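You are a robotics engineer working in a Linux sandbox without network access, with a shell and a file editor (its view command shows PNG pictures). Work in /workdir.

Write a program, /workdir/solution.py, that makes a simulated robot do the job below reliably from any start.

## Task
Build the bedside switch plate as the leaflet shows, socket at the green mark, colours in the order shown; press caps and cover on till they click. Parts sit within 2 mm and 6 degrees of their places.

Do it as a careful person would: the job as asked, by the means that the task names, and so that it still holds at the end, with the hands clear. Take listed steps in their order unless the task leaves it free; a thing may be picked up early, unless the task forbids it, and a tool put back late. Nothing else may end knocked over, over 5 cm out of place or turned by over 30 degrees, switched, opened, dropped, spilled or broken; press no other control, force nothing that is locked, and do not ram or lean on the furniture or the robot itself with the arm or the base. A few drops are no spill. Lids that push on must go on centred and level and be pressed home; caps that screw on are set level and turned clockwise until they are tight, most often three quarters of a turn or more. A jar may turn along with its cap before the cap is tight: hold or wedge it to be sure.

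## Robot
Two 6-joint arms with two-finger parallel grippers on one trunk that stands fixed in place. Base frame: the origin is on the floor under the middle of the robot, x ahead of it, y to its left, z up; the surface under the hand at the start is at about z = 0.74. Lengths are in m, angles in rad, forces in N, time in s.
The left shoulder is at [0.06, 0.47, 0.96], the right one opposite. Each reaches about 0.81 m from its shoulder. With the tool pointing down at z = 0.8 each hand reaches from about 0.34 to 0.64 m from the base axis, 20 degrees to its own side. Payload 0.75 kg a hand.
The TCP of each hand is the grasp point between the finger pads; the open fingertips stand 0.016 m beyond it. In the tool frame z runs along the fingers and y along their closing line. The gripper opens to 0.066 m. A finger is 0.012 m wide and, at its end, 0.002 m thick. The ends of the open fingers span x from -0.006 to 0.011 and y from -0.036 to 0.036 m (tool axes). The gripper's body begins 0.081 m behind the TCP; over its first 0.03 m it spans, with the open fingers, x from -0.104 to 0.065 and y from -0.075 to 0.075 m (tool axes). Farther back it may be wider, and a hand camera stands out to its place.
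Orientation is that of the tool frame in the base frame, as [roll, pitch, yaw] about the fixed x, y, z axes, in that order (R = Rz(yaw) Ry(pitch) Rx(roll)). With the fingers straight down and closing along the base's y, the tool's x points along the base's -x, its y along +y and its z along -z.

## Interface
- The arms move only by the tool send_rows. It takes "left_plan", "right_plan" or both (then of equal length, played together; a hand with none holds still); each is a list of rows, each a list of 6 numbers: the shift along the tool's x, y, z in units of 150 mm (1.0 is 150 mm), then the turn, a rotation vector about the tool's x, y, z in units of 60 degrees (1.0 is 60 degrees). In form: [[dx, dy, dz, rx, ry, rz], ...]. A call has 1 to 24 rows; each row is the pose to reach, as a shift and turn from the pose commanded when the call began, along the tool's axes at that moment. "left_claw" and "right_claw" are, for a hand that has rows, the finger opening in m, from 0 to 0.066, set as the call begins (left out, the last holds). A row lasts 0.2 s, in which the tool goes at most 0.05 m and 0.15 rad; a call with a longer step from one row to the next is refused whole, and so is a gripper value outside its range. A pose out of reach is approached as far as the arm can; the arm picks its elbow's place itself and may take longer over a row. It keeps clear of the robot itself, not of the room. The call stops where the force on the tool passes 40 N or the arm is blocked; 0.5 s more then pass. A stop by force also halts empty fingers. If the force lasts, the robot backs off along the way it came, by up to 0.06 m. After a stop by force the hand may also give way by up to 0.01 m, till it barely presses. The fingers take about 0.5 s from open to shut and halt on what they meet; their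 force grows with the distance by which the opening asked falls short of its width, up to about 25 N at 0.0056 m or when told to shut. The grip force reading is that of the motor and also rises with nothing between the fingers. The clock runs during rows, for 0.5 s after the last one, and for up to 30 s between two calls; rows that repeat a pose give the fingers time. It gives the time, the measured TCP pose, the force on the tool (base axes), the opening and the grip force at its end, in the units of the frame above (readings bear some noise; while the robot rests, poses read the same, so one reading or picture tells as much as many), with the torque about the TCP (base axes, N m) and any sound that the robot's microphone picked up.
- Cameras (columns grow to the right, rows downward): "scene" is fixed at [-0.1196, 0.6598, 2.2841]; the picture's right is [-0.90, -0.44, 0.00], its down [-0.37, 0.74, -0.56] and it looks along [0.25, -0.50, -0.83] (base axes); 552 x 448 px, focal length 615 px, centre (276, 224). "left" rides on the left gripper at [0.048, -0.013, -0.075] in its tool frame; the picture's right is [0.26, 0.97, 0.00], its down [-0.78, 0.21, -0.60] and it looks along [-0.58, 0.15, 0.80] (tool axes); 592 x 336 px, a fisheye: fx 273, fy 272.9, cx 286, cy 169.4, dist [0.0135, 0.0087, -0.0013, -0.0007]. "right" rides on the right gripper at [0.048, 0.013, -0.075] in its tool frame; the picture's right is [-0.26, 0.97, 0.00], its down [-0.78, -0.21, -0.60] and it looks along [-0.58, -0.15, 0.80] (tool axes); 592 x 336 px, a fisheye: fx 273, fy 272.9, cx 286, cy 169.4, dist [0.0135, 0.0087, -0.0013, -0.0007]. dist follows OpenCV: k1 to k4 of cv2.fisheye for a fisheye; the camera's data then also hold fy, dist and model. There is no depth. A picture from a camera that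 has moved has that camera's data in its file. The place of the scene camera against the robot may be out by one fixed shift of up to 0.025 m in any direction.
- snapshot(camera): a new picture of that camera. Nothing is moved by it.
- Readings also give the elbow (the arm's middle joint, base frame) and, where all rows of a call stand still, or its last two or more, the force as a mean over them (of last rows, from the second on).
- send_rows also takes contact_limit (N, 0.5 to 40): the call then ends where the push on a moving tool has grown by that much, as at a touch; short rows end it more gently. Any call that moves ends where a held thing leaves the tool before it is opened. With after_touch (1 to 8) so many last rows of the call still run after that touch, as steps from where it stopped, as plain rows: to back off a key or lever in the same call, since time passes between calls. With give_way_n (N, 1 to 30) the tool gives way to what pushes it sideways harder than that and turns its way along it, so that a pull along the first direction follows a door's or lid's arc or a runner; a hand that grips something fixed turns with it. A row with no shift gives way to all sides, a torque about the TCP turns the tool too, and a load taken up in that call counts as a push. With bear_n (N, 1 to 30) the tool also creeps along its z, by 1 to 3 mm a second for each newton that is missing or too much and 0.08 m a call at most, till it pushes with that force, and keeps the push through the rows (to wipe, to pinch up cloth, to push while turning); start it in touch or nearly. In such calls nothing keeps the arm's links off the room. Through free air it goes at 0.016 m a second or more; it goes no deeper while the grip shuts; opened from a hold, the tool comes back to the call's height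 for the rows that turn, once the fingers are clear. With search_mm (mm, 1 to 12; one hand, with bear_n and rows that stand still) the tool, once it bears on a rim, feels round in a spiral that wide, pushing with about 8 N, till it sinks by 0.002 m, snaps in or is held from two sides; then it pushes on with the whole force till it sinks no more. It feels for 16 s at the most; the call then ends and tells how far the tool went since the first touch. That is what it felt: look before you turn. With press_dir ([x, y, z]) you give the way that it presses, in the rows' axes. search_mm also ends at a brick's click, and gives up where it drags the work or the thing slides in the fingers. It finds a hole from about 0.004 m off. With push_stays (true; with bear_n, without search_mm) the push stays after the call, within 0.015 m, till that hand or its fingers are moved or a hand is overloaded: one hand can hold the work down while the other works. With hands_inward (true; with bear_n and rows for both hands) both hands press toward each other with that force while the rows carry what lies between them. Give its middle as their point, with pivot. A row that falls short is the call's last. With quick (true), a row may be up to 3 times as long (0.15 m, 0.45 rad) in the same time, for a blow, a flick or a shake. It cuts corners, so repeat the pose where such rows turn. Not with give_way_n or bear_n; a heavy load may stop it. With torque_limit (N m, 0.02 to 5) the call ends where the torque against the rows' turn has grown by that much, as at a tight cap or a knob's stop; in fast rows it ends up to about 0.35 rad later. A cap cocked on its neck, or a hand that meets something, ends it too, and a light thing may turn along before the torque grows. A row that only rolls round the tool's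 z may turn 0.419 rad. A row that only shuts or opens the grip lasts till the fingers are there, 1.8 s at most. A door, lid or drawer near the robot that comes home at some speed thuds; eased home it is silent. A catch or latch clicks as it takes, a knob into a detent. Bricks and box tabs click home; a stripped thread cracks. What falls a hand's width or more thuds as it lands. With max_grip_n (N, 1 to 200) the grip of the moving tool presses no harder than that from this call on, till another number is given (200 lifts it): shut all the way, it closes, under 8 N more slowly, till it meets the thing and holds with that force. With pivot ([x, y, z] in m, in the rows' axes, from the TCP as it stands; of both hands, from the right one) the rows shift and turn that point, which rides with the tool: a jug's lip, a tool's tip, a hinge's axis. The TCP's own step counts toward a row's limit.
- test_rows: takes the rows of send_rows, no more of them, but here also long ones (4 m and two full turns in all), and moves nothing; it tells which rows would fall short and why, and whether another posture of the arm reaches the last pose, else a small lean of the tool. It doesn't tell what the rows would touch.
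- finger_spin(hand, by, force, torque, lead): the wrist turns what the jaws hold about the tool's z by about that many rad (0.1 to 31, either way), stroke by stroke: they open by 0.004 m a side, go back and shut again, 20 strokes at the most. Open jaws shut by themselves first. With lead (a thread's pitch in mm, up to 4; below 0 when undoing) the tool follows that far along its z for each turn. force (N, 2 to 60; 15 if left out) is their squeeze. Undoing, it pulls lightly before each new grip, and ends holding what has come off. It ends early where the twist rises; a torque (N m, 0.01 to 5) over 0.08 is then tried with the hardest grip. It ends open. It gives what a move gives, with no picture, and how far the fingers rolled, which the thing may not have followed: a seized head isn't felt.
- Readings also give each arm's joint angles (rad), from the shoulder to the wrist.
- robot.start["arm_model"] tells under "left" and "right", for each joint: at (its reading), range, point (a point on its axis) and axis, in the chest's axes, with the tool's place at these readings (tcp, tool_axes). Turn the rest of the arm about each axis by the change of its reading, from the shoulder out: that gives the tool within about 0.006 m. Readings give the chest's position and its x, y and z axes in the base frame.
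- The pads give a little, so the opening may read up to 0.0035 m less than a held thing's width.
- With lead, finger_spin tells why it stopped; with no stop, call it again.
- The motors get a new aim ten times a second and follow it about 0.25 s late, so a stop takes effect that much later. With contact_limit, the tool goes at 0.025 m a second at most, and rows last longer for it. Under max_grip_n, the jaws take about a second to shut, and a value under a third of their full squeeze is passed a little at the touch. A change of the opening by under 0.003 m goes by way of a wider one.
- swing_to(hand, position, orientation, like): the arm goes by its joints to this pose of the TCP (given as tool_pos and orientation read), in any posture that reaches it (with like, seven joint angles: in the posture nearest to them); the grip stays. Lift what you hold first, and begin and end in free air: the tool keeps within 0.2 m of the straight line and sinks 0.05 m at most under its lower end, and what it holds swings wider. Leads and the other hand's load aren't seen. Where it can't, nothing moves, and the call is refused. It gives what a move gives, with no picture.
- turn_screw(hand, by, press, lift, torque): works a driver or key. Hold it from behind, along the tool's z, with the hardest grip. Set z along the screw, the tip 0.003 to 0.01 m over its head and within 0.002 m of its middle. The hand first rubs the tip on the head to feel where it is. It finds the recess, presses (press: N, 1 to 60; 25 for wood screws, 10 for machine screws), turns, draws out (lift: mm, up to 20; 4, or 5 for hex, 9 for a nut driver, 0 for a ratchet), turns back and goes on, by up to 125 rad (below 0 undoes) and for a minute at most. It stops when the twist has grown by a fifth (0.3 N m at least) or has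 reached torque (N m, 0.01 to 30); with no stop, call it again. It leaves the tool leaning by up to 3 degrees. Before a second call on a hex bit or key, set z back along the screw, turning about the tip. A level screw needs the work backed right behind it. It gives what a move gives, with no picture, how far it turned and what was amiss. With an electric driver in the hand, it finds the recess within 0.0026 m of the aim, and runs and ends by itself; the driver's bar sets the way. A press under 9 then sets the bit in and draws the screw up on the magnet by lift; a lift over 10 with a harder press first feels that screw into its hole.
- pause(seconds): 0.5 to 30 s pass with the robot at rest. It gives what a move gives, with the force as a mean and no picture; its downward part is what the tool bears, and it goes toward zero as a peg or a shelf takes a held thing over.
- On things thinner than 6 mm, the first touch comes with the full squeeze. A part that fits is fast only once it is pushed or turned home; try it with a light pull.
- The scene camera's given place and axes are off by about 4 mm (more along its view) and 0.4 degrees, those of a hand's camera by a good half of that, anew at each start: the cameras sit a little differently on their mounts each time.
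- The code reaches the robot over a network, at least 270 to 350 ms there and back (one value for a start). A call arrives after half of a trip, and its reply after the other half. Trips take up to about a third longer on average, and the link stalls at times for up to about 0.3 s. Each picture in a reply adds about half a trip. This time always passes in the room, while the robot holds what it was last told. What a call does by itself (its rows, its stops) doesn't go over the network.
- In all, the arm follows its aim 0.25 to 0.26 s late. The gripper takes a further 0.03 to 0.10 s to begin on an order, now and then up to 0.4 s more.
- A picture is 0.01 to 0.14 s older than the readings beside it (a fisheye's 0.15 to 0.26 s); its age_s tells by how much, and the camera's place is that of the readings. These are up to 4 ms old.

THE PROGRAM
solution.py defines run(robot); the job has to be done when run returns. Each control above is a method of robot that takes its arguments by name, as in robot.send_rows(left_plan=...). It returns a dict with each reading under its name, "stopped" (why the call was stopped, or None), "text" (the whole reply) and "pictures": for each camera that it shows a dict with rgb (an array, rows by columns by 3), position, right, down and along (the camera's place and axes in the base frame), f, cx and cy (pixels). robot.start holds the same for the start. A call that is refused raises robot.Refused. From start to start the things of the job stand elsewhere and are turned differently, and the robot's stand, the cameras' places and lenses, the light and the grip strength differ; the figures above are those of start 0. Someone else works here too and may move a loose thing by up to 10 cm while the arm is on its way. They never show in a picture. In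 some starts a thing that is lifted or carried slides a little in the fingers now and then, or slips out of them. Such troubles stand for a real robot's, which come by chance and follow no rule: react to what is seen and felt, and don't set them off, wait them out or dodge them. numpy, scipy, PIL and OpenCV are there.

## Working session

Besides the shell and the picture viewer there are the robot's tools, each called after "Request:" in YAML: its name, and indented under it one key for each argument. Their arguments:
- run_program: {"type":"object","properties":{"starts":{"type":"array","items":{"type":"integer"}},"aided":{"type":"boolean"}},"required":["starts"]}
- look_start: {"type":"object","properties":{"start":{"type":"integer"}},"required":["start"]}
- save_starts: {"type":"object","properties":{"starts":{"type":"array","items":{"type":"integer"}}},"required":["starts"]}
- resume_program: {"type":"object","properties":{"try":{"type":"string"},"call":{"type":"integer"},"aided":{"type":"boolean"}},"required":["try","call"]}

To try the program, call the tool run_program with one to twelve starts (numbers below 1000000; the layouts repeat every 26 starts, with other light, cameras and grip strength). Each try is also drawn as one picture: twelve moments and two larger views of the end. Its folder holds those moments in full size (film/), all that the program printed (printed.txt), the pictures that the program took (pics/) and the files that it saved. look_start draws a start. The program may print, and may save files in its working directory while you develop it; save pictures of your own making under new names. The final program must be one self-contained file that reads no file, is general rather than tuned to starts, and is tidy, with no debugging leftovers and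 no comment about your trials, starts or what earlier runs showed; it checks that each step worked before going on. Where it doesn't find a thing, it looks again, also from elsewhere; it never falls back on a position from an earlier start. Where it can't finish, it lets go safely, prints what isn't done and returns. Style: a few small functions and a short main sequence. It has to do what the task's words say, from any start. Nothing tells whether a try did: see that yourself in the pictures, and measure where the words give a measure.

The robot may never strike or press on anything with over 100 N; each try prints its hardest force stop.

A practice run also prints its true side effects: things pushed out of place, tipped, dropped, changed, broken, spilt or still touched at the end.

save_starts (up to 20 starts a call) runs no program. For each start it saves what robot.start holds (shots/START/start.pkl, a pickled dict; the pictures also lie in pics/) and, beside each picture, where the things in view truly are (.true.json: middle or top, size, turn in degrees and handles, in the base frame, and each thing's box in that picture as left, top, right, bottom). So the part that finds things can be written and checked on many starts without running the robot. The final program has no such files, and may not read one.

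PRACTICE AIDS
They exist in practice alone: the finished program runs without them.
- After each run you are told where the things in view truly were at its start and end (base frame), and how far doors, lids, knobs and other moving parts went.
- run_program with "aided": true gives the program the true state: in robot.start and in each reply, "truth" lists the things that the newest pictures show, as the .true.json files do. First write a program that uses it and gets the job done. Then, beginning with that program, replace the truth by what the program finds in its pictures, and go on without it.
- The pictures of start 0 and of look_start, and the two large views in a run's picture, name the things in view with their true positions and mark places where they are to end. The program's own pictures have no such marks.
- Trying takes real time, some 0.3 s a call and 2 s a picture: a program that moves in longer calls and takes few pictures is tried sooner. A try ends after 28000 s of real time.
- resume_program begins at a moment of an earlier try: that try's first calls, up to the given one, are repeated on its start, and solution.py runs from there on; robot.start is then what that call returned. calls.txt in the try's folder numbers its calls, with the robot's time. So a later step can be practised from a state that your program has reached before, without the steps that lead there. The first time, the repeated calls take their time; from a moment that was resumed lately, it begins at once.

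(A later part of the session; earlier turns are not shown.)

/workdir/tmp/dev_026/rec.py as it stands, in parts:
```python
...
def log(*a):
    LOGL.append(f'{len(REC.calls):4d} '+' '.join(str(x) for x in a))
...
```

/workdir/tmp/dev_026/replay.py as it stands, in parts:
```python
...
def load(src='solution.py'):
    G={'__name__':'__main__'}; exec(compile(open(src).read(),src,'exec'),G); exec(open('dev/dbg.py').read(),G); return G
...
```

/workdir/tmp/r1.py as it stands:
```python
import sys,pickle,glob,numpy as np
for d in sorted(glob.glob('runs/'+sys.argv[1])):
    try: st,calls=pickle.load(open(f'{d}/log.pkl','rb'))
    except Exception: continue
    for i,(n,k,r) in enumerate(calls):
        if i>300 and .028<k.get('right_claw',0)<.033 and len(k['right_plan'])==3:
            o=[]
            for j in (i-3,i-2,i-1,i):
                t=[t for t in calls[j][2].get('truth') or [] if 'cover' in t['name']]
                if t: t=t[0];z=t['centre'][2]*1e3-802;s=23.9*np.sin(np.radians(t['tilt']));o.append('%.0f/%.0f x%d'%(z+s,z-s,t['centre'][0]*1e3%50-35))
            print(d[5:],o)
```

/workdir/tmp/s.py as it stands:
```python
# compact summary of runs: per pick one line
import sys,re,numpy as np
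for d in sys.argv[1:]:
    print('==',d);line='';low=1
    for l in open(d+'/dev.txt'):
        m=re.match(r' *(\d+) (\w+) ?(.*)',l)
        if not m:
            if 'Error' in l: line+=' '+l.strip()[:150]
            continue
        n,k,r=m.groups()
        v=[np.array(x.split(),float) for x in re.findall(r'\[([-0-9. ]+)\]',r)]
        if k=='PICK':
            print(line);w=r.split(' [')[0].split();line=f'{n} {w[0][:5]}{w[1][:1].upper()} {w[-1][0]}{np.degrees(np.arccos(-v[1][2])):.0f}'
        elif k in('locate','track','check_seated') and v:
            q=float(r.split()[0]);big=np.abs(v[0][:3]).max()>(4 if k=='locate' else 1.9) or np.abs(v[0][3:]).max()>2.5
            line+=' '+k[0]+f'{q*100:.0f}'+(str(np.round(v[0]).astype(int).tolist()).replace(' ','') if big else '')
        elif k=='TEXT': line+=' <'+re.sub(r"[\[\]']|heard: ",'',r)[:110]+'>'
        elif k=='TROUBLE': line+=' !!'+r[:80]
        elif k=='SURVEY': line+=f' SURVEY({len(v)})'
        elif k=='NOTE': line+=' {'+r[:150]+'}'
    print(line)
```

Request:
run_program:
  starts: [200,201,202,203,204,205,206,207,208,209,210,211]
  aided: true

```text
start 200: the program ran to its end; ended at 1198 s after 580 calls; force stops 0; side effects: none; picture: runs/029_start200/film.png
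truly, at the start (base frame, m): grid frame middle [0.296, -0.056, 0.754], turned -89.0 degrees; wide socket module middle [0.573, 0.055, 0.757], turned -90.0 degrees; pilot lamp module middle [0.466, -0.004, 0.757], turned -73.0 degrees; switch module middle [0.397, -0.014, 0.757], turned -97.0 degrees; switch module middle [0.481, 0.07, 0.757], turned -93.0 degrees; switch module middle [0.434, 0.116, 0.757], turned -85.0 degrees; switch module middle [0.317, 0.123, 0.757], turned -66.0 degrees; switch module middle [0.544, 0.194, 0.757], turned -101.0 degrees; socket face middle [0.526, -0.481, 0.746], turned -67.0 degrees; orange lens middle [0.455, -0.445, 0.746], turned -76.0 degrees; red rocker middle [0.423, -0.56, 0.746], turned -85.0 degrees; black rocker middle [0.5, -0.395, 0.746], turned -103.0 degrees; white rocker middle [0.426, -0.506, 0.746], turned -61.0 degrees; blue rocker middle [0.561, -0.548, 0.746], turned -85.0 degrees; black rocker middle [0.421, -0.392, 0.746], turned -70.0 degrees; cover plate middle [0.305, -0.319, 0.757], turned -96.0 degrees
truly, at the end (base frame, m): grid frame middle [0.485, -0.19, 0.794], turned -90.0 degrees; pilot lamp module middle [0.485, -0.268, 0.79], turned -90.0 degrees; switch module middle [0.486, -0.245, 0.79], turned -90.0 degrees; socket face middle [0.485, -0.123, 0.805], turned -90.0 degrees; orange lens middle [0.485, -0.268, 0.805], turned -90.0 degrees; red rocker middle [0.485, -0.156, 0.805], turned -90.0 degrees; black rocker middle [0.485, -0.178, 0.805], turned -91.0 degrees; white rocker middle [0.485, -0.201, 0.805], turned -90.0 degrees; blue rocker middle [0.485, -0.223, 0.805], turned -90.0 degrees; black rocker middle [0.486, -0.245, 0.805], turned -90.0 degrees; cover plate middle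 [0.485, -0.19, 0.802], turned -90.0 degrees; blue dispenser pump head middle [0.405, 0.32, 0.896], slid to -0.0 (shut 0.0, open 0.011); blue dispenser pump middle [0.405, 0.325, 0.811], turned -90.0 degrees; brass thumb nut middle [0.295, 0.32, 0.747], turned 90.0 degrees; frame rest middle [0.305, -0.319, 0.746], turned -96.0 degrees; black dispenser pump head middle [0.475, 0.32, 0.896], slid to -0.0 (shut 0.0, open 0.011)
truly, parts that move: blue dispenser pump head slides from 0 (shut) to 11 (open) mm: -0 at the start, -0 to -0 on the way, -0 at the end; black dispenser pump head slides from 0 (shut) to 11 (open) mm: -0 at the start, -0 to -0 on the way, -0 at the end

start 201: the program ran to its end; ended at 1193 s after 585 calls; force stops 0; side effects: none; picture: runs/029_start201/film.png
truly, at the start (base frame, m): grid frame middle [0.306, -0.066, 0.754], turned -81.0 degrees; wide socket module middle [0.526, 0.083, 0.757], turned -78.0 degrees; pilot lamp module middle [0.536, -0.011, 0.757], turned -100.0 degrees; switch module middle [0.446, -0.002, 0.757], turned -100.0 degrees; switch module middle [0.451, 0.059, 0.757], turned -87.0 degrees; switch module middle [0.446, 0.175, 0.757], turned -106.0 degrees; switch module middle [0.329, 0.139, 0.757], turned -105.0 degrees; switch module middle [0.646, 0.132, 0.757], turned -119.0 degrees; socket face middle [0.56, -0.47, 0.746], turned -98.0 degrees; orange lens middle [0.487, -0.461, 0.746], turned -50.0 degrees; red rocker middle [0.399, -0.548, 0.746], turned -67.0 degrees; black rocker middle [0.511, -0.397, 0.746], turned -75.0 degrees; white rocker middle [0.343, -0.494, 0.746], turned -74.0 degrees; blue rocker middle [0.529, -0.558, 0.746], turned -91.0 degrees; black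 rocker middle [0.441, -0.36, 0.746], turned -104.0 degrees; cover plate middle [0.317, -0.339, 0.757], turned -94.0 degrees
truly, at the end (base frame, m): grid frame middle [0.485, -0.19, 0.794], turned -90.0 degrees; wide socket module middle [0.486, -0.123, 0.79], turned -90.0 degrees; pilot lamp module middle [0.485, -0.267, 0.79], turned 89.0 degrees; socket face middle [0.486, -0.123, 0.805], turned -90.0 degrees; orange lens middle [0.485, -0.267, 0.805], turned -91.0 degrees; red rocker middle [0.486, -0.156, 0.805], turned -90.0 degrees; black rocker middle [0.485, -0.178, 0.805], turned -90.0 degrees; white rocker middle [0.485, -0.2, 0.805], turned -90.0 degrees; blue rocker middle [0.486, -0.222, 0.805], turned -90.0 degrees; black rocker middle [0.485, -0.245, 0.805], turned -90.0 degrees; cover plate middle [0.485, -0.19, 0.802], turned -91.0 degrees; blue dispenser pump head middle [0.405, 0.32, 0.896], slid to -0.0 (shut 0.0, open 0.011); blue dispenser pump middle [0.405, 0.325, 0.811], turned -90.0 degrees; brass thumb nut middle [0.295, 0.32, 0.747], turned 90.0 degrees; frame rest middle [0.317, -0.339, 0.746], turned -94.0 degrees; brass thumb nut middle [0.295, 0.39, 0.747], turned 90.0 degrees
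truly, parts that move: blue dispenser pump head slides from 0 (shut) to 11 (open) mm: -0 at the start, -0 to -0 on the way, -0 at the end; green dispenser pump head slides from 0 (shut) to 11 (open) mm: -0 at the start, -0 to -0 on the way, -0 at the end

start 202: the program ran to its end; ended at 1207 s after 577 calls; force stops 0; side effects: none; picture: runs/029_start202/film.png
truly, at the start (base frame, m): grid frame middle [0.311, -0.055, 0.754], turned -100.0 degrees; wide socket module middle [0.607, 0.106, 0.757], turned -116.0 degrees; pilot lamp module middle [0.519, 0.0, 0.757], turned -109.0 degrees; switch module middle [0.431, 0.02, 0.757], turned -90.0 degrees; switch module middle [0.459, 0.089, 0.757], turned -96.0 degrees; switch module middle [0.41, 0.135, 0.757], turned -107.0 degrees; switch module middle [0.298, 0.154, 0.757], turned -106.0 degrees; switch module middle [0.586, 0.181, 0.757], turned -70.0 degrees; socket face middle [0.516, -0.457, 0.746], turned -67.0 degrees; orange lens middle [0.433, -0.444, 0.746], turned -79.0 degrees; red rocker middle [0.439, -0.543, 0.746], turned -119.0 degrees; black rocker middle [0.53, -0.397, 0.746], turned -84.0 degrees; white rocker middle [0.279, -0.49, 0.746], turned -91.0 degrees; blue rocker middle [0.538, -0.531, 0.746], turned -85.0 degrees; black rocker middle [0.449, -0.383, 0.746], turned -78.0 degrees; cover plate middle [0.316, -0.331, 0.757], turned -84.0 degrees
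truly, at the end (base frame, m): grid frame middle [0.485, -0.189, 0.794], turned -90.0 degrees; pilot lamp module middle [0.485, -0.267, 0.79], turned -90.0 degrees; switch module middle [0.484, -0.156, 0.79], turned -90.0 degrees; switch module middle [0.485, -0.245, 0.79], turned -90.0 degrees; switch module middle [0.485, -0.2, 0.79], turned -90.0 degrees; switch module middle [0.484, -0.178, 0.79], turned -90.0 degrees; switch module middle [0.485, -0.222, 0.79], turned -90.0 degrees; socket face middle [0.484, -0.122, 0.805], turned -90.0 degrees; orange lens middle [0.485, -0.267, 0.805], turned -90.0 degrees; red rocker middle [0.484, -0.156, 0.805], turned -90.0 degrees; black rocker middle [0.484, -0.178, 0.805], turned -91.0 degrees; white rocker middle [0.485, -0.2, 0.805], turned -90.0 degrees; blue rocker middle [0.485, -0.222, 0.805], turned -90.0 degrees; black rocker middle [0.485, -0.245, 0.805], turned -90.0 degrees; cover plate middle [0.485, -0.19, 0.802], turned -90.0 degrees; blue dispenser pump head middle [0.405, 0.32, 0.896], slid to -0.0 (shut 0.0, open 0.011)
truly, parts that move: blue dispenser pump head slides from 0 (shut) to 11 (open) mm: -0 at the start, -0 to -0 on the way, -0 at the end

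start 203: the program ran to its end; ended at 1092 s after 532 calls; force stops 0; side effects: none; picture: runs/029_start203/film.png
truly, at the start (base frame, m): grid frame middle [0.286, -0.035, 0.754], turned -88.0 degrees; wide socket module middle [0.607, -0.005, 0.757], turned -81.0 degrees; pilot lamp module middle [0.46, -0.01, 0.757], turned -76.0 degrees; switch module middle [0.383, -0.004, 0.757], turned -92.0 degrees; switch module middle [0.508, 0.09, 0.757], turned -126.0 degrees; switch module middle [0.388, 0.07, 0.757], turned -73.0 degrees; switch module middle [0.292, 0.137, 0.757], turned -110.0 degrees; switch module middle [0.54, 0.184, 0.757], turned -93.0 degrees; socket face middle [0.526, -0.487, 0.746], turned -99.0 degrees; orange lens middle [0.449, -0.452, 0.746], turned -82.0 degrees; red rocker middle [0.404, -0.527, 0.746], turned -130.0 degrees; black rocker middle [0.551, -0.399, 0.746], turned -74.0 degrees; white rocker middle [0.294, -0.508, 0.746], turned -110.0 degrees; blue rocker middle [0.498, -0.559, 0.746], turned -92.0 degrees; black rocker middle [0.418, -0.392, 0.746], turned -123.0 degrees; cover plate middle [0.311, -0.328, 0.757], turned -89.0 degrees
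truly, at the end (base frame, m): grid frame middle [0.485, -0.189, 0.794], turned -90.0 degrees; pilot lamp module middle [0.486, -0.267, 0.79], turned -90.0 degrees; switch module middle [0.485, -0.178, 0.79], turned -90.0 degrees; switch module middle [0.485, -0.245, 0.79], turned -90.0 degrees; switch module middle [0.485, -0.2, 0.79], turned -90.0 degrees; switch module middle [0.485, -0.223, 0.79], turned -90.0 degrees; switch module middle [0.485, -0.156, 0.79], turned -90.0 degrees; socket face middle [0.485, -0.123, 0.805], turned -90.0 degrees; orange lens middle [0.486, -0.267, 0.805], turned -90.0 degrees; red rocker middle [0.485, -0.156, 0.805], turned -90.0 degrees; black rocker middle [0.485, -0.245, 0.805], turned -90.0 degrees; white rocker middle [0.485, -0.2, 0.805], turned -90.0 degrees; blue rocker middle [0.485, -0.223, 0.805], turned -90.0 degrees; black rocker middle [0.485, -0.178, 0.805], turned -90.0 degrees; cover plate middle [0.485, -0.19, 0.802], turned -90.0 degrees; blue dispenser pump head middle [0.405, 0.32, 0.896], slid to -0.0 (shut 0.0, open 0.011)
truly, parts that move: blue dispenser pump head slides from 0 (shut) to 11 (open) mm: -0 at the start, -0 to -0 on the way, -0 at the end; black dispenser pump head slides from 0 (shut) to 11 (open) mm: -0 at the start, -0 to -0 on the way, -0 at the end; green dispenser pump head slides from 0 (shut) to 11 (open) mm: -0 at the start, -0 to -0 on the way, -0 at the end

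start 204: the program ran to its end; ended at 1160 s after 565 calls; force stops 0; side effects: none; picture: runs/029_start204/film.png
truly, at the start (base frame, m): grid frame middle [0.297, -0.064, 0.754], turned -90.0 degrees; wide socket module middle [0.506, 0.099, 0.757], turned -96.0 degrees; pilot lamp module middle [0.542, -0.006, 0.757], turned -99.0 degrees; switch module middle [0.437, -0.014, 0.757], turned -96.0 degrees; switch module middle [0.409, 0.077, 0.757], turned -78.0 degrees; switch module middle [0.438, 0.128, 0.757], turned -83.0 degrees; switch module middle [0.318, 0.105, 0.757], turned -76.0 degrees; switch module middle [0.504, 0.187, 0.757], turned -92.0 degrees; socket face middle [0.636, -0.394, 0.746], turned -94.0 degrees; orange lens middle [0.441, -0.453, 0.746], turned -111.0 degrees; red rocker middle [0.432, -0.541, 0.746], turned -93.0 degrees; black rocker middle [0.519, -0.422, 0.746], turned -95.0 degrees; white rocker middle [0.37, -0.482, 0.746], turned -128.0 degrees; blue rocker middle [0.638, -0.543, 0.746], turned -100.0 degrees; black rocker middle [0.425, -0.402, 0.746], turned -77.0 degrees; cover plate middle [0.315, -0.324, 0.757], turned -90.0 degrees
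truly, at the end (base frame, m): grid frame middle [0.485, -0.19, 0.794], turned -90.0 degrees; pilot lamp module middle [0.486, -0.267, 0.79], turned -90.0 degrees; switch module middle [0.485, -0.222, 0.79], turned -90.0 degrees; switch module middle [0.485, -0.2, 0.79], turned -90.0 degrees; switch module middle [0.485, -0.178, 0.79], turned -90.0 degrees; switch module middle [0.485, -0.245, 0.79], turned -90.0 degrees; switch module middle [0.484, -0.157, 0.79], turned -90.0 degrees; socket face middle [0.484, -0.123, 0.805], turned -90.0 degrees; orange lens middle [0.486, -0.267, 0.805], turned -90.0 degrees; red rocker middle [0.484, -0.157, 0.805], turned -90.0 degrees; black rocker middle [0.485, -0.178, 0.805], turned -90.0 degrees; white rocker middle [0.485, -0.2, 0.805], turned -90.0 degrees; blue rocker middle [0.485, -0.222, 0.805], turned -90.0 degrees; black rocker middle [0.485, -0.245, 0.805], turned -90.0 degrees; cover plate middle [0.485, -0.19, 0.802], turned -90.0 degrees; blue dispenser pump head middle [0.405, 0.32, 0.896], slid to -0.0 (shut 0.0, open 0.011)
truly, parts that move: blue dispenser pump head slides from 0 (shut) to 11 (open) mm: -0 at the start, -0 to -0 on the way, -0 at the end

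start 205: the program ran to its end; ended at 1074 s after 546 calls; force stops 0; side effects: none; picture: runs/029_start205/film.png
truly, at the start (base frame, m): grid frame middle [0.33, -0.039, 0.754], turned -91.0 degrees; wide socket module middle [0.578, 0.123, 0.757], turned -60.0 degrees; pilot lamp module middle [0.557, 0.049, 0.757], turned -91.0 degrees; switch module middle [0.425, -0.004, 0.757], turned -103.0 degrees; switch module middle [0.481, 0.078, 0.757], turned -82.0 degrees; switch module middle [0.437, 0.167, 0.757], turned -80.0 degrees; switch module middle [0.319, 0.135, 0.757], turned -76.0 degrees; switch module middle [0.614, 0.189, 0.757], turned -55.0 degrees; socket face middle [0.569, -0.459, 0.746], turned -102.0 degrees; orange lens middle [0.436, -0.454, 0.746], turned -127.0 degrees; red rocker middle [0.445, -0.533, 0.746], turned -75.0 degrees; black rocker middle [0.489, -0.387, 0.746], turned -111.0 degrees; white rocker middle [0.372, -0.509, 0.746], turned -94.0 degrees; blue rocker middle [0.616, -0.528, 0.746], turned -76.0 degrees; black rocker middle [0.421, -0.369, 0.746], turned -104.0 degrees; cover plate middle [0.297, -0.32, 0.757], turned -88.0 degrees
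truly, at the end (base frame, m): grid frame middle [0.485, -0.19, 0.794], turned -90.0 degrees; pilot lamp module middle [0.485, -0.267, 0.79], turned -90.0 degrees; switch module middle [0.485, -0.156, 0.79], turned -90.0 degrees; switch module middle [0.485, -0.222, 0.79], turned -90.0 degrees; switch module middle [0.485, -0.245, 0.79], turned -90.0 degrees; switch module middle [0.485, -0.2, 0.79], turned -90.0 degrees; switch module middle [0.485, -0.178, 0.79], turned -90.0 degrees; socket face middle [0.486, -0.123, 0.805], turned -91.0 degrees; orange lens middle [0.485, -0.267, 0.805], turned -90.0 degrees; red rocker middle [0.485, -0.156, 0.805], turned -90.0 degrees; black rocker middle [0.485, -0.245, 0.805], turned -90.0 degrees; white rocker middle [0.485, -0.2, 0.805], turned -90.0 degrees; blue rocker middle [0.485, -0.222, 0.805], turned -90.0 degrees; black rocker middle [0.485, -0.178, 0.805], turned -90.0 degrees; cover plate middle [0.485, -0.19, 0.802], turned -90.0 degrees; blue dispenser pump head middle [0.405, 0.32, 0.896], slid to -0.0 (shut 0.0, open 0.011)
truly, parts that move: blue dispenser pump head slides from 0 (shut) to 11 (open) mm: -0 at the start, -0 to -0 on the way, -0 at the end

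start 206: the program ran to its end; ended at 1057 s after 552 calls; force stops 0; side effects: none; picture: runs/029_start206/film.png
truly, at the start (base frame, m): grid frame middle [0.304, -0.038, 0.754], turned -93.0 degrees; wide socket module middle [0.6, 0.041, 0.757], turned -83.0 degrees; pilot lamp module middle [0.49, 0.044, 0.757], turned -73.0 degrees; switch module middle [0.421, 0.028, 0.757], turned -92.0 degrees; switch module middle [0.503, 0.096, 0.757], turned -113.0 degrees; switch module middle [0.405, 0.112, 0.757], turned -89.0 degrees; switch module middle [0.286, 0.136, 0.757], turned -66.0 degrees; switch module middle [0.617, 0.131, 0.757], turned -64.0 degrees; socket face middle [0.512, -0.478, 0.746], turned -106.0 degrees; orange lens middle [0.406, -0.457, 0.746], turned -67.0 degrees; red rocker middle [0.425, -0.519, 0.746], turned -79.0 degrees; black rocker middle [0.544, -0.397, 0.746], turned -101.0 degrees; white rocker middle [0.358, -0.515, 0.746], turned -98.0 degrees; blue rocker middle [0.445, -0.574, 0.746], turned -95.0 degrees; black rocker middle [0.428, -0.385, 0.746], turned -83.0 degrees; cover plate middle [0.309, -0.313, 0.757], turned -94.0 degrees
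truly, at the end (base frame, m): grid frame middle [0.485, -0.19, 0.794], turned -90.0 degrees; pilot lamp module middle [0.484, -0.267, 0.79], turned -90.0 degrees; switch module middle [0.484, -0.156, 0.79], turned -90.0 degrees; switch module middle [0.484, -0.2, 0.79], turned -90.0 degrees; switch module middle [0.484, -0.245, 0.79], turned -90.0 degrees; switch module middle [0.484, -0.223, 0.79], turned -90.0 degrees; switch module middle [0.485, -0.178, 0.79], turned -90.0 degrees; socket face middle [0.484, -0.123, 0.805], turned -90.0 degrees; orange lens middle [0.484, -0.267, 0.805], turned -90.0 degrees; red rocker middle [0.484, -0.156, 0.805], turned -91.0 degrees; black rocker middle [0.484, -0.245, 0.805], turned -90.0 degrees; white rocker middle [0.484, -0.2, 0.805], turned -90.0 degrees; blue rocker middle [0.484, -0.223, 0.805], turned -89.0 degrees; black rocker middle [0.485, -0.178, 0.805], turned -89.0 degrees; cover plate middle [0.485, -0.19, 0.802], turned -90.0 degrees; blue dispenser pump middle [0.405, 0.325, 0.811], turned -90.0 degrees
truly, parts that move: blue dispenser pump head slides from 0 (shut) to 11 (open) mm: -0 at the start, -0 to -0 on the way, -0 at the end

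start 207: the program ran to its end; ended at 1278 s after 612 calls; force stops 0; side effects: none; picture: runs/029_start207/film.png
truly, at the start (base frame, m): grid frame middle [0.292, -0.069, 0.754], turned -86.0 degrees; wide socket module middle [0.589, -0.037, 0.757], turned -85.0 degrees; pilot lamp module middle [0.459, 0.004, 0.757], turned -71.0 degrees; switch module middle [0.393, 0.024, 0.757], turned -99.0 degrees; switch module middle [0.452, 0.081, 0.757], turned -108.0 degrees; switch module middle [0.527, 0.091, 0.757], turned -83.0 degrees; switch module middle [0.308, 0.14, 0.757], turned -58.0 degrees; switch module middle [0.519, 0.181, 0.757], turned -117.0 degrees; socket face middle [0.637, -0.387, 0.746], turned -125.0 degrees; orange lens middle [0.478, -0.465, 0.746], turned -67.0 degrees; red rocker middle [0.405, -0.505, 0.746], turned -105.0 degrees; black rocker middle [0.544, -0.412, 0.746], turned -103.0 degrees; white rocker middle [0.331, -0.492, 0.746], turned -80.0 degrees; blue rocker middle [0.482, -0.534, 0.746], turned -90.0 degrees; black rocker middle [0.454, -0.373, 0.746], turned -88.0 degrees; cover plate middle [0.315, -0.329, 0.757], turned -86.0 degrees
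truly, at the end (base frame, m): pilot lamp module middle [0.485, -0.267, 0.79], turned -90.0 degrees; switch module middle [0.486, -0.245, 0.79], turned -90.0 degrees; socket face middle [0.485, -0.123, 0.805], turned -90.0 degrees; orange lens middle [0.485, -0.267, 0.805], turned -90.0 degrees; red rocker middle [0.485, -0.156, 0.805], turned -90.0 degrees; black rocker middle [0.486, -0.245, 0.805], turned -90.0 degrees; white rocker middle [0.485, -0.2, 0.805], turned -90.0 degrees; blue rocker middle [0.485, -0.222, 0.805], turned -90.0 degrees; black rocker middle [0.485, -0.178, 0.805], turned -90.0 degrees; cover plate middle [0.485, -0.19, 0.802], turned -90.0 degrees; blue dispenser pump head middle [0.405, 0.32, 0.896], slid to -0.0 (shut 0.0, open 0.011); blue dispenser pump middle [0.405, 0.325, 0.811], turned -90.0 degrees; brass thumb nut middle [0.295, 0.32, 0.747], turned 90.0 degrees; frame rest middle [0.315, -0.329, 0.746], turned -86.0 degrees; black dispenser pump head middle [0.475, 0.32, 0.896], slid to -0.0 (shut 0.0, open 0.011); brass thumb nut middle [0.295, 0.39, 0.747], turned 90.0 degrees
truly, parts that move: blue dispenser pump head slides from 0 (shut) to 11 (open) mm: -0 at the start, -0 to -0 on the way, -0 at the end; black dispenser pump head slides from 0 (shut) to 11 (open) mm: -0 at the start, -0 to -0 on the way, -0 at the end

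start 208: the program ran to its end; ended at 1128 s after 572 calls; force stops 0; side effects: none; picture: runs/029_start208/film.png
truly, at the start (base frame, m): grid frame middle [0.321, -0.034, 0.754], turned -89.0 degrees; wide socket module middle [0.576, -0.003, 0.757], turned -110.0 degrees; pilot lamp module middle [0.507, -0.001, 0.757], turned -91.0 degrees; switch module middle [0.486, 0.063, 0.757], turned -85.0 degrees; switch module middle [0.423, 0.041, 0.757], turned -85.0 degrees; switch module middle [0.435, 0.176, 0.757], turned -83.0 degrees; switch module middle [0.366, 0.131, 0.757], turned -49.0 degrees; switch module middle [0.511, 0.136, 0.757], turned -89.0 degrees; socket face middle [0.488, -0.482, 0.746], turned -101.0 degrees; orange lens middle [0.42, -0.453, 0.746], turned -91.0 degrees; red rocker middle [0.407, -0.535, 0.746], turned -84.0 degrees; black rocker middle [0.488, -0.427, 0.746], turned -97.0 degrees; white rocker middle [0.263, -0.499, 0.746], turned -116.0 degrees; blue rocker middle [0.536, -0.553, 0.746], turned -100.0 degrees; black rocker middle [0.428, -0.372, 0.746], turned -124.0 degrees; cover plate middle [0.324, -0.332, 0.757], turned -92.0 degrees
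truly, at the end (base frame, m): grid frame middle [0.485, -0.19, 0.794], turned -90.0 degrees; wide socket module middle [0.485, -0.122, 0.79], turned -90.0 degrees; pilot lamp module middle [0.485, -0.267, 0.79], turned 90.0 degrees; switch module middle [0.485, -0.178, 0.79], turned -90.0 degrees; switch module middle [0.485, -0.156, 0.79], turned -90.0 degrees; socket face middle [0.485, -0.122, 0.805], turned -90.0 degrees; orange lens middle [0.485, -0.267, 0.805], turned -90.0 degrees; red rocker middle [0.485, -0.156, 0.805], turned -90.0 degrees; black rocker middle [0.485, -0.178, 0.805], turned -90.0 degrees; white rocker middle [0.486, -0.2, 0.805], turned -89.0 degrees; blue rocker middle [0.485, -0.222, 0.805], turned -90.0 degrees; black rocker middle [0.486, -0.245, 0.805], turned -90.0 degrees; cover plate middle [0.485, -0.19, 0.802], turned -90.0 degrees; blue dispenser pump head middle [0.405, 0.32, 0.896], slid to -0.0 (shut 0.0, open 0.011); blue dispenser pump middle [0.405, 0.325, 0.811], turned -90.0 degrees; brass thumb nut middle [0.295, 0.32, 0.747], turned 90.0 degrees
truly, parts that move: blue dispenser pump head slides from 0 (shut) to 11 (open) mm: -0 at the start, -0 to -0 on the way, -0 at the end

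start 209: the program ran to its end; ended at 1230 s after 581 calls; force stops 0; side effects: none; picture: runs/029_start209/film.png
truly, at the start (base frame, m): grid frame middle [0.286, -0.048, 0.754], turned -90.0 degrees; wide socket module middle [0.635, 0.041, 0.757], turned -108.0 degrees; pilot lamp module middle [0.546, 0.045, 0.757], turned -122.0 degrees; switch module middle [0.423, -0.013, 0.757], turned -72.0 degrees; switch module middle [0.466, 0.081, 0.757], turned -94.0 degrees; switch module middle [0.403, 0.099, 0.757], turned -95.0 degrees; switch module middle [0.435, 0.174, 0.757], turned -99.0 degrees; switch module middle [0.508, 0.19, 0.757], turned -88.0 degrees; socket face middle [0.522, -0.464, 0.746], turned -73.0 degrees; orange lens middle [0.428, -0.46, 0.746], turned -81.0 degrees; red rocker middle [0.44, -0.552, 0.746], turned -78.0 degrees; black rocker middle [0.513, -0.404, 0.746], turned -80.0 degrees; white rocker middle [0.373, -0.519, 0.746], turned -90.0 degrees; blue rocker middle [0.546, -0.545, 0.746], turned -83.0 degrees; black rocker middle [0.437, -0.364, 0.746], turned -92.0 degrees; cover plate middle [0.315, -0.326, 0.757], turned -99.0 degrees
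truly, at the end (base frame, m): grid frame middle [0.485, -0.19, 0.794], turned -90.0 degrees; pilot lamp module middle [0.485, -0.267, 0.79], turned -90.0 degrees; switch module middle [0.485, -0.2, 0.79], turned -90.0 degrees; switch module middle [0.485, -0.156, 0.79], turned -90.0 degrees; switch module middle [0.485, -0.178, 0.79], turned -90.0 degrees; switch module middle [0.485, -0.222, 0.79], turned -90.0 degrees; socket face middle [0.485, -0.123, 0.805], turned -90.0 degrees; orange lens middle [0.485, -0.267, 0.805], turned -90.0 degrees; red rocker middle [0.485, -0.156, 0.805], turned -90.0 degrees; black rocker middle [0.485, -0.245, 0.805], turned -90.0 degrees; white rocker middle [0.485, -0.2, 0.805], turned -90.0 degrees; blue rocker middle [0.485, -0.222, 0.805], turned -90.0 degrees; black rocker middle [0.485, -0.178, 0.805], turned -90.0 degrees; cover plate middle [0.485, -0.19, 0.802], turned -90.0 degrees; blue dispenser pump middle [0.405, 0.325, 0.811], turned -90.0 degrees; frame rest middle [0.315, -0.326, 0.746], turned -99.0 degrees
truly, parts that move: blue dispenser pump head slides from 0 (shut) to 11 (open) mm: -0 at the start, -0 to -0 on the way, -0 at the end

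start 210: the program ran to its end; ended at 1171 s after 556 calls; force stops 0; side effects: none; picture: runs/029_start210/film.png
truly, at the start (base frame, m): grid frame middle [0.308, -0.065, 0.754], turned -87.0 degrees; wide socket module middle [0.509, 0.1, 0.757], turned -92.0 degrees; pilot lamp module middle [0.492, 0.039, 0.757], turned -51.0 degrees; switch module middle [0.423, -0.026, 0.757], turned -79.0 degrees; switch module middle [0.41, 0.059, 0.757], turned -82.0 degrees; switch module middle [0.41, 0.146, 0.757], turned -106.0 degrees; switch module middle [0.347, 0.146, 0.757], turned -81.0 degrees; switch module middle [0.614, 0.165, 0.757], turned -84.0 degrees; socket face middle [0.597, -0.476, 0.746], turned -110.0 degrees; orange lens middle [0.451, -0.45, 0.746], turned -65.0 degrees; red rocker middle [0.528, -0.496, 0.746], turned -85.0 degrees; black rocker middle [0.521, -0.384, 0.746], turned -104.0 degrees; white rocker middle [0.401, -0.531, 0.746], turned -118.0 degrees; blue rocker middle [0.517, -0.587, 0.746], turned -98.0 degrees; black rocker middle [0.407, -0.366, 0.746], turned -95.0 degrees; cover plate middle [0.309, -0.342, 0.757], turned -93.0 degrees
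truly, at the end (base frame, m): grid frame middle [0.485, -0.189, 0.794], turned -90.0 degrees; wide socket module middle [0.484, -0.123, 0.79], turned -89.0 degrees; pilot lamp module middle [0.486, -0.267, 0.79], turned -89.0 degrees; socket face middle [0.484, -0.123, 0.805], turned -90.0 degrees; orange lens middle [0.486, -0.267, 0.805], turned -90.0 degrees; red rocker middle [0.485, -0.156, 0.805], turned -89.0 degrees; black rocker middle [0.485, -0.244, 0.805], turned -89.0 degrees; white rocker middle [0.485, -0.2, 0.805], turned -90.0 degrees; blue rocker middle [0.485, -0.222, 0.805], turned -90.0 degrees; black rocker middle [0.485, -0.178, 0.805], turned -89.0 degrees; cover plate middle [0.485, -0.19, 0.802], turned -89.0 degrees; blue dispenser pump head middle [0.405, 0.32, 0.896], slid to -0.0 (shut 0.0, open 0.011); blue dispenser pump middle [0.405, 0.325, 0.811], turned -90.0 degrees; frame rest middle [0.309, -0.342, 0.746], turned -93.0 degrees; black dispenser pump head middle [0.475, 0.32, 0.896], slid to -0.0 (shut 0.0, open 0.011); black dispenser pump middle [0.475, 0.325, 0.811], turned -90.0 degrees
truly, parts that move: blue dispenser pump head slides from 0 (shut) to 11 (open) mm: -0 at the start, -0 to -0 on the way, -0 at the end; black dispenser pump head slides from 0 (shut) to 11 (open) mm: -0 at the start, -0 to -0 on the way, -0 at the end

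start 211: the program ran to its end; ended at 1243 s after 592 calls; force stops 0; side effects: none; picture: runs/029_start211/film.png
truly, at the start (base frame, m): grid frame middle [0.348, -0.03, 0.754], turned -83.0 degrees; wide socket module middle [0.647, 0.037, 0.757], turned -100.0 degrees; pilot lamp module middle [0.566, 0.025, 0.757], turned -66.0 degrees; switch module middle [0.473, 0.023, 0.757], turned -97.0 degrees; switch module middle [0.575, 0.09, 0.757], turned -104.0 degrees; switch module middle [0.491, 0.117, 0.757], turned -64.0 degrees; switch module middle [0.419, 0.164, 0.757], turned -90.0 degrees; switch module middle [0.541, 0.182, 0.757], turned -88.0 degrees; socket face middle [0.551, -0.466, 0.746], turned -67.0 degrees; orange lens middle [0.449, -0.444, 0.746], turned -81.0 degrees; red rocker middle [0.417, -0.543, 0.746], turned -86.0 degrees; black rocker middle [0.563, -0.372, 0.746], turned -86.0 degrees; white rocker middle [0.333, -0.483, 0.746], turned -83.0 degrees; blue rocker middle [0.516, -0.572, 0.746], turned -110.0 degrees; black rocker middle [0.449, -0.403, 0.746], turned -90.0 degrees; cover plate middle [0.34, -0.329, 0.757], turned -93.0 degrees
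truly, at the end (base frame, m): grid frame middle [0.535, -0.19, 0.794], turned -90.0 degrees; pilot lamp module middle [0.536, -0.268, 0.79], turned 90.0 degrees; switch module middle [0.535, -0.223, 0.79], turned -90.0 degrees; switch module middle [0.535, -0.245, 0.79], turned -90.0 degrees; switch module middle [0.535, -0.201, 0.79], turned -90.0 degrees; socket face middle [0.535, -0.123, 0.805], turned -90.0 degrees; orange lens middle [0.536, -0.268, 0.805], turned -90.0 degrees; red rocker middle [0.536, -0.157, 0.805], turned -90.0 degrees; black rocker middle [0.535, -0.179, 0.805], turned -89.0 degrees; white rocker middle [0.535, -0.201, 0.805], turned -89.0 degrees; blue rocker middle [0.535, -0.223, 0.805], turned -90.0 degrees; black rocker middle [0.535, -0.245, 0.805], turned -90.0 degrees; cover plate middle [0.535, -0.19, 0.802], turned -90.0 degrees; blue dispenser pump head middle [0.455, 0.32, 0.896], slid to -0.0 (shut 0.0, open 0.011); blue dispenser pump middle [0.455, 0.325, 0.811], turned -90.0 degrees; brass thumb nut middle [0.345, 0.32, 0.747], turned 90.0 degrees
truly, parts that move: blue dispenser pump head slides from 0 (shut) to 11 (open) mm: -0 at the start, -0 to -0 on the way, -0 at the end; green dispenser pump head slides from 0 (shut) to 11 (open) mm: -0 at the start, -0 to -0 on the way, -0 at the end; black dispenser pump head slides from 0 (shut) to 11 (open) mm: -0 at the start, -0 to -0 on the way, -0 at the end
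```

```bash
cd /workdir; python3 tmp/s.py runs/029_* | cut -c1-300 | grep -E '==|!!|pop'; python3 tmp/r1.py '029*'
```

```text
== runs/029_start200
80 sockeM l30 l83 l59 t63 !!sabotage {recover} SURVEY(15)
== runs/029_start201
293 lampM l35 l76 l74 t73 !!sabotage {recover} SURVEY(8) SURVEY(9)
== runs/029_start202
59 gridF r0 l89 l87 t86 <stopped in row 8 (right hand): the held thing left the tool; the commanded pose is now the measured one> !!the right arm stopped: stopped in row 8 (right hand): the held thing left the to {recover} SURVEY(16)
102 sockeM l25 l68 l63 t66 !!sabotage {recover} SURVEY(15)
143 sockeM r0 !!it is not where it was seen l77[2,0,1,-1,0,-180] {recover}
150 sockeM r0 !!it is not where it was seen l79[-2,1,-2,1,-1,180] {recover}
== runs/029_start203
80 sockeM r50 l88 l85 t63[-1,3,0,0,0,-2] !!sabotage {recover} SURVEY(15)
122 sockeM r8 !!it is not where it was seen l77[1,0,0,0,0,180] {recover}
== runs/029_start204
81 sockeM l15 l75 l79 t69 <stopped in row 11 (left hand): the held thing left the tool; the commanded pose is now the measured one> !!the left arm stopped: stopped in row 11 (left hand): the held thing left the too {recover} SURVEY(15)
== runs/029_start205
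98 sockeM r0 !!it is not where it was seen l67[26,16,-1,0,0,-1] {recover}
== runs/029_start206
352 redR r0 l82 l70 t75 t76[0,0,0,0,3,0] t72 t76 <snap> <pop> <snap> {p9:1:0}
== runs/029_start207
156 switcM r12 l70 l69 t71 !!sabotage {recover} SURVEY(13)
217 switcM r0 !!it is not where it was seen l74[1,2,0,-1,0,-180] {recover}
222 switcM r0 !!it is not where it was seen l70[0,-2,0,1,0,179] {recover}
228 switcM r0 !!it is not where it was seen l77[-2,-1,0,-1,0,-179] {recover}
234 switcM r0 !!it is not where it was seen l73[-2,-1,0,1,0,180] {recover}
240 switcM r20 !!it is not where it was seen l61[-2,0,-2,0,0,-179] {recover}
246 switcM r0 !!it is not where it was seen l72[-2,0,1,0,0,180] {recover}
252 switcM r0 !!it is not where it was seen l73[-2,-1,0,-1,0,-180] {recover}
258 switcM r0 !!it is not where it was seen l72[-2,-1,0,1,0,180] {recover}
== runs/029_start208
308 lampM l35 l85 l76 t75 !!sabotage {recover} SURVEY(9)
== runs/029_start209
95 sockeM l40 l78 l79 t74 !!sabotage {recover} SURVEY(15)
139 sockeM l0 !!it is not where it was seen l74[2,0,1,0,0,180] {recover}
146 sockeM l0 !!it is not where it was seen l74[-4,-1,0,0,0,-180] {recover}
== runs/029_start210
292 lampM l15 l71 l75 t77 !!sabotage {recover} SURVEY(9)
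382 redR r0 l76 l69 t69[1,0,2,0,-3,0] t74[0,0,0,-1,3,1] t72 t72 <snap> <pop> <snap> {p9:1:0}
== runs/029_start211
95 lampM r40 l76 l71 t71 !!sabotage {recover}
114 sockeM l55 l89 l87 !!out of the left arm's reach {recover}
029_start200 ['-45/-45 x-30', '-45/-45 x-30', '-45/-45 x-30', '-45/-45 x-30']
029_start200 ['30/14 x-6', '29/13 x-2', '29/13 x-2', '17/7 x-2']
029_start201 ['29/13 x-7', '29/13 x-4', '30/14 x-3', '17/7 x-4']
029_start202 ['28/12 x-5', '28/12 x-2', '28/12 x-2', '14/4 x-3']
029_start203 ['27/11 x-5', '26/10 x-2', '26/10 x-2', '14/4 x-2']
029_start204 ['29/13 x-5', '28/12 x-2', '28/12 x-2', '14/4 x-2']
029_start205 ['28/12 x-5', '27/11 x-2', '27/11 x-3', '14/4 x-3']
029_start206 ['28/12 x-7', '28/12 x-4', '28/12 x-4', '14/4 x-4']
029_start207 ['-45/-45 x-20', '-45/-45 x-20', '-45/-45 x-20', '-45/-45 x-20']
029_start207 ['30/12 x-5', '28/12 x-2', '28/12 x-1', '1/1 x0']
029_start208 ['30/14 x-7', '29/13 x-4', '29/13 x-5', '14/4 x-4']
029_start209 ['29/13 x-7', '27/11 x-5', '27/11 x-5', '14/4 x-5']
029_start210 ['29/13 x-5', '28/12 x-2', '29/13 x-2', '1/1 x0']
029_start211 ['28/12 x-5', '27/11 x-2', '27/11 x-2', '14/4 x-2']
```

```bash
cd /workdir; for s in 200 201 202 203 204 205 206 207 208 209 210 211; do python3 tmp/s.py runs/029_start$s | tail -1 | cut -c1-200; done; n=$(grep 'PICK cover' runs/029_start209/dev.txt | awk '{print $1}'); python3 tmp/c3.py 029_start209 $((n+8)) $((n+30)) all | cut -c1-160;  n=$(grep 'PICK cover' runs/029_start200/dev.txt | awk '{print $1}'); python3 tmp/c3.py 029_start200 $((n+14)) $((n+22)) all | cut -c1-160
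```

```text
539 coverP r0 l83 l85 t85 t80 t81 t80 c80[-3,-1,11,13,-2,0] c87[-3,1,5,0,-3,0] c87 <snap> {p9:1:0}
544 coverP r0 l85 l85 t85 t84 t79 t76 c74[-4,-3,10,13,-2,0] c85[-4,0,5,0,-3,-1] c88 <snap> {p9:1:0}
543 coverP r0 l87 l88 t79 t79 t74 t74 c83[-1,-1,8,13,0,0] c90 <snap> {p9:1:0}
498 coverP r0 l84 l82 t84 t80 t79 t77 c85[-1,-1,8,14,0,0] c90 <snap> {p9:1:0}
524 coverP r0 l80 l78 t86 t78 t77 t80 c82[-1,0,8,13,0,0] c83[-1,0,8,13,0,0] c83[2,1,0,0,0,0] <snap> {p9:1:0}
505 coverP r0 l83 l81 t85 t83 t79 t83 c84[-1,-1,8,13,0,1] c86[-1,0,8,13,0,0] c90 <snap> {p9:1:0}
518 coverP r0 l85 l84 t85[-2,1,0,0,0,0] t83 t80 t85 c81[-1,-2,8,14,0,0] c96 <snap> {p9:1:0}
585 coverP r0 l90 l89 t85 t85 t83 t83 c86 <snap> {p9:1:0}
538 coverP r0 l83 l85 t83 t82 t82 t82 c78[0,-3,8,13,0,1] c95 <snap> {p9:1:0}
547 coverP r0 l83 l84 t83 t82 t78 t76 c76[-1,-4,8,13,0,1] c85 <snap> {p9:1:0}
522 coverP r0 l82 l82 t82 t84 t81 t80 c85[4,0,1,0,2,1] c84 <snap> {p9:1:0}
558 coverP r0 l81 l79 t80 t79 t76 t73 c81[-1,0,8,13,0,0] c98 <snap> {p9:1:0}
555 track 0.83 [-0.3 0.6 0.2 0.1 -0.2 -0.1]
556 mv(4 22 83) miss(2 -4 -3) F[-5 -3 3] | cover[1 -11 55] y1 t19 | leafl[65 210 68] y-5 t0
557 track 0.82 [-0.8 0.0 0.3 0.4 -0.3 -0.0] | cover[1 -11 55] y1 t19
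558 mv(4 22 64) miss(0 -2 -2) F[-1 0 4] | cover[0 -8 37] y1 t19
559 track 0.78 [-0.0 0.1 -0.2 -0.0 -0.1 0.0] | cover[1 -8 37] y1 t19
560 mv(4 22 57) miss(1 1 -0) F[3 2 4] | cover[1 -6 31] y1 t19
561 track 0.76 [-0.4 -0.1 -0.2 0.0 -0.1 -0.0] | cover[1 -6 31] y1 t19
562 mv(5 22 46) miss(-1 -1 -0) F[2 3 4] | cover[0 -7 21] y1 t19
563 mv(0 26 46) miss(1 -2 -2) F[-16 -12 2] | pilot[77 0 2] y0 t6 | switc[55 0 1] y0 t2 | orang[76 0 1] y0 t6 | black[54 0 1] y0 t2 | cover[-4 -5 19] y1 t19
564 mv(1 25 44) miss(-0 -0 -0) F[0 1 -3] | pilot[77 0 2] y0 t7 | switc[55 0 1] y0 t2 | orang[76 0 2] y0 t7 | black[54 0 1] y0 t2 | cover[-4 -5 19] y1 t19
565 cover[-2 -5 9] y1 t13
566 mv(1 18 75) miss(-0 1 4) F[13 10 -5] | cover[-2 -5 9] y1 t13
567 mv(-0 -43 87) miss(-0 -0 -0) F[-9 -8 -1] | cover[-2 -5 9] y1 t13
568 check_seated 0.76 [-0.8 -3.5 8.4 13.3 0.1 0.9] | cover[-2 -5 9] y1 t13
569 mv(-4 -69 55) miss(-1 1 2) F[15 11 -3] | cover[-2 -5 9] y1 t13
570 cover[-2 -5 9] y1 t13
571 mv(-4 -69 20) miss(0 1 1) F[3 2 5] | cover[-2 -5 9] y1 t13
572 mv(-4 -51 20) miss(-1 -1 -0) F[-12 -9 2] | cover[-1 -1 6] y0 t9
573 mv(-4 -69 55) miss(-0 -1 0) F[-2 -1 -9] | cover[0 0 1] y0 t0
574 mv(-0 -43 87) miss(1 -1 -2) F[-14 -9 -2] | cover[0 0 1] y0 t0
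575 check_seated 0.85 [1.0 0.2 0.7 -0.1 -0.0 0.2] | cover[0 0 1] y0 t0
576 mv(-1 -1 49) miss(0 1 -1) F[-16 -11 -0] | cover[0 0 1] y0 t0
577 TEXT ['heard: snap'] | mv(-1 -1 18) miss(0 1 11) F[5 2 20] | cover[0 0 0] y0 t0
553 track 0.80 [0.0 -0.1 -0.2 0.1 0.1 0.0] | cover[1 -6 32] y1 t19
554 mv(-6 20 46) miss(1 -0 -0) F[4 2 4] | cover[1 -6 22] y1 t19
555 mv(-10 25 46) miss(1 -1 -2) F[-14 -11 1] | cover[-3 -2 21] y1 t19
556 mv(-9 24 44) miss(-0 0 0) F[8 6 -1] | cover[-3 -2 21] y1 t19
557 cover[-3 -2 12] y0 t13
558 mv(-9 17 75) miss(-1 0 5) F[14 10 -4] | cover[-3 -2 12] y0 t13
559 mv(-10 -47 87) miss(-1 -0 -1) F[-13 -10 -1] | cover[-3 -2 12] y0 t13
560 check_seated 0.80 [-3.4 -1.0 11.2 12.8 -2.3 0.3] | cover[-3 -2 12] y0 t13
561 mv(-14 -70 55) miss(-0 1 3) F[9 7 2] | cover[-3 -2 12] y0 t13
```

```bash
cd /workdir; cat > tmp/r1.py <<'E'
import sys,pickle,glob,numpy as np
for d in sorted(glob.glob('runs/'+sys.argv[1])):
    try: st,calls=pickle.load(open(f'{d}/log.pkl','rb'))
    except Exception: continue
    for i,(n,k,r) in enumerate(calls):
        if i>300 and .028<k.get('right_claw',0)<.033 and len(k['right_plan'])==3:
            o=[]
            for j in (i-3,i-2,i+1):
                T=calls[j][2].get('truth') or [];t=[t for t in T if 'cover' in t['name']]
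                if t and t[0]['centre'][2]>.78: t=t[0];z=t['centre'][2]*1e3-802;s=23.9*np.sin(np.radians(t['tilt']));o.append('%.0f/%.0f x%d y%d T%d'%(z+s,z-s,round(-190-t['centre'][1]*1e3),round(t['centre'][0]*1e3)%50-35,max(q.get('tilt') or 0 for q in T if 'rocker' in q['name'] or 'lens' in q['name'])))
            if o: print(d[-3:],' | '.join(o))
E
python3 tmp/r1.py '02[59]*'
```

```text
107 19/9 x3 y0 T0 | 19/9 x1 y-1 T1 | 1/1 x0 y0 T0
113 20/10 x2 y2 T0 | 20/10 x-1 y-1 T0 | 1/1 x-2 y-1 T0
114 17/7 x1 y2 T0 | 18/8 x-2 y-1 T0 | 1/1 x-2 y-1 T0
116 20/10 x2 y2 T0 | 20/10 x-1 y-1 T1 | 1/1 x-2 y-2 T0
130 20/10 x2 y2 T0 | 20/10 x-2 y-1 T0 | 1/1 x-2 y-2 T0
133 19/9 x1 y2 T0 | 19/9 x-3 y0 T2 | 1/1 x0 y0 T0
144 20/10 x3 y3 T0 | 20/10 x-1 y0 T0 | 1/1 x0 y0 T0
t27 18/8 x3 y2 T0 | 19/9 x0 y-1 T1 | 1/1 x0 y0 T0
t29 19/9 x4 y3 T0 | 19/9 x1 y0 T0 | 1/1 x0 y0 T0
t30 19/9 x3 y3 T1 | 18/8 x-1 y0 T0 | 1/1 x-2 y-1 T0
t35 21/11 x5 y3 T0 | 20/10 x0 y0 T0 | 1/1 x0 y0 T0
200 30/14 x1 y-6 T0 | 29/13 x-3 y-2 T0 | 17/7 x-3 y-2 T0
201 29/13 x1 y-7 T0 | 29/13 x-4 y-4 T0 | 16/6 x-5 y-4 T0
202 28/12 x1 y-5 T0 | 28/12 x-3 y-2 T1 | 14/4 x-2 y-3 T0
203 27/11 x2 y-5 T0 | 26/10 x-3 y-2 T4 | 14/4 x-2 y-2 T0
204 29/13 x0 y-5 T0 | 28/12 x-3 y-2 T1 | 14/4 x-2 y-2 T0
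205 28/12 x1 y-5 T0 | 27/11 x-2 y-2 T0 | 14/4 x-2 y-3 T0
206 28/12 x1 y-7 T0 | 28/12 x-2 y-4 T1 | 14/4 x-2 y-4 T0
207 30/12 x1 y-5 T0 | 28/12 x-3 y-2 T1 | 1/1 x0 y0 T0
208 30/14 x2 y-7 T0 | 29/13 x-1 y-4 T0 | 14/4 x-1 y-4 T0
209 29/13 x0 y-7 T0 | 27/11 x-4 y-5 T6 | 14/4 x-2 y-5 T0
210 29/13 x1 y-5 T0 | 28/12 x-3 y-2 T1 | 1/1 x0 y0 T0
211 28/12 x2 y-5 T0 | 27/11 x-2 y-2 T0 | 14/4 x-1 y-2 T0
```

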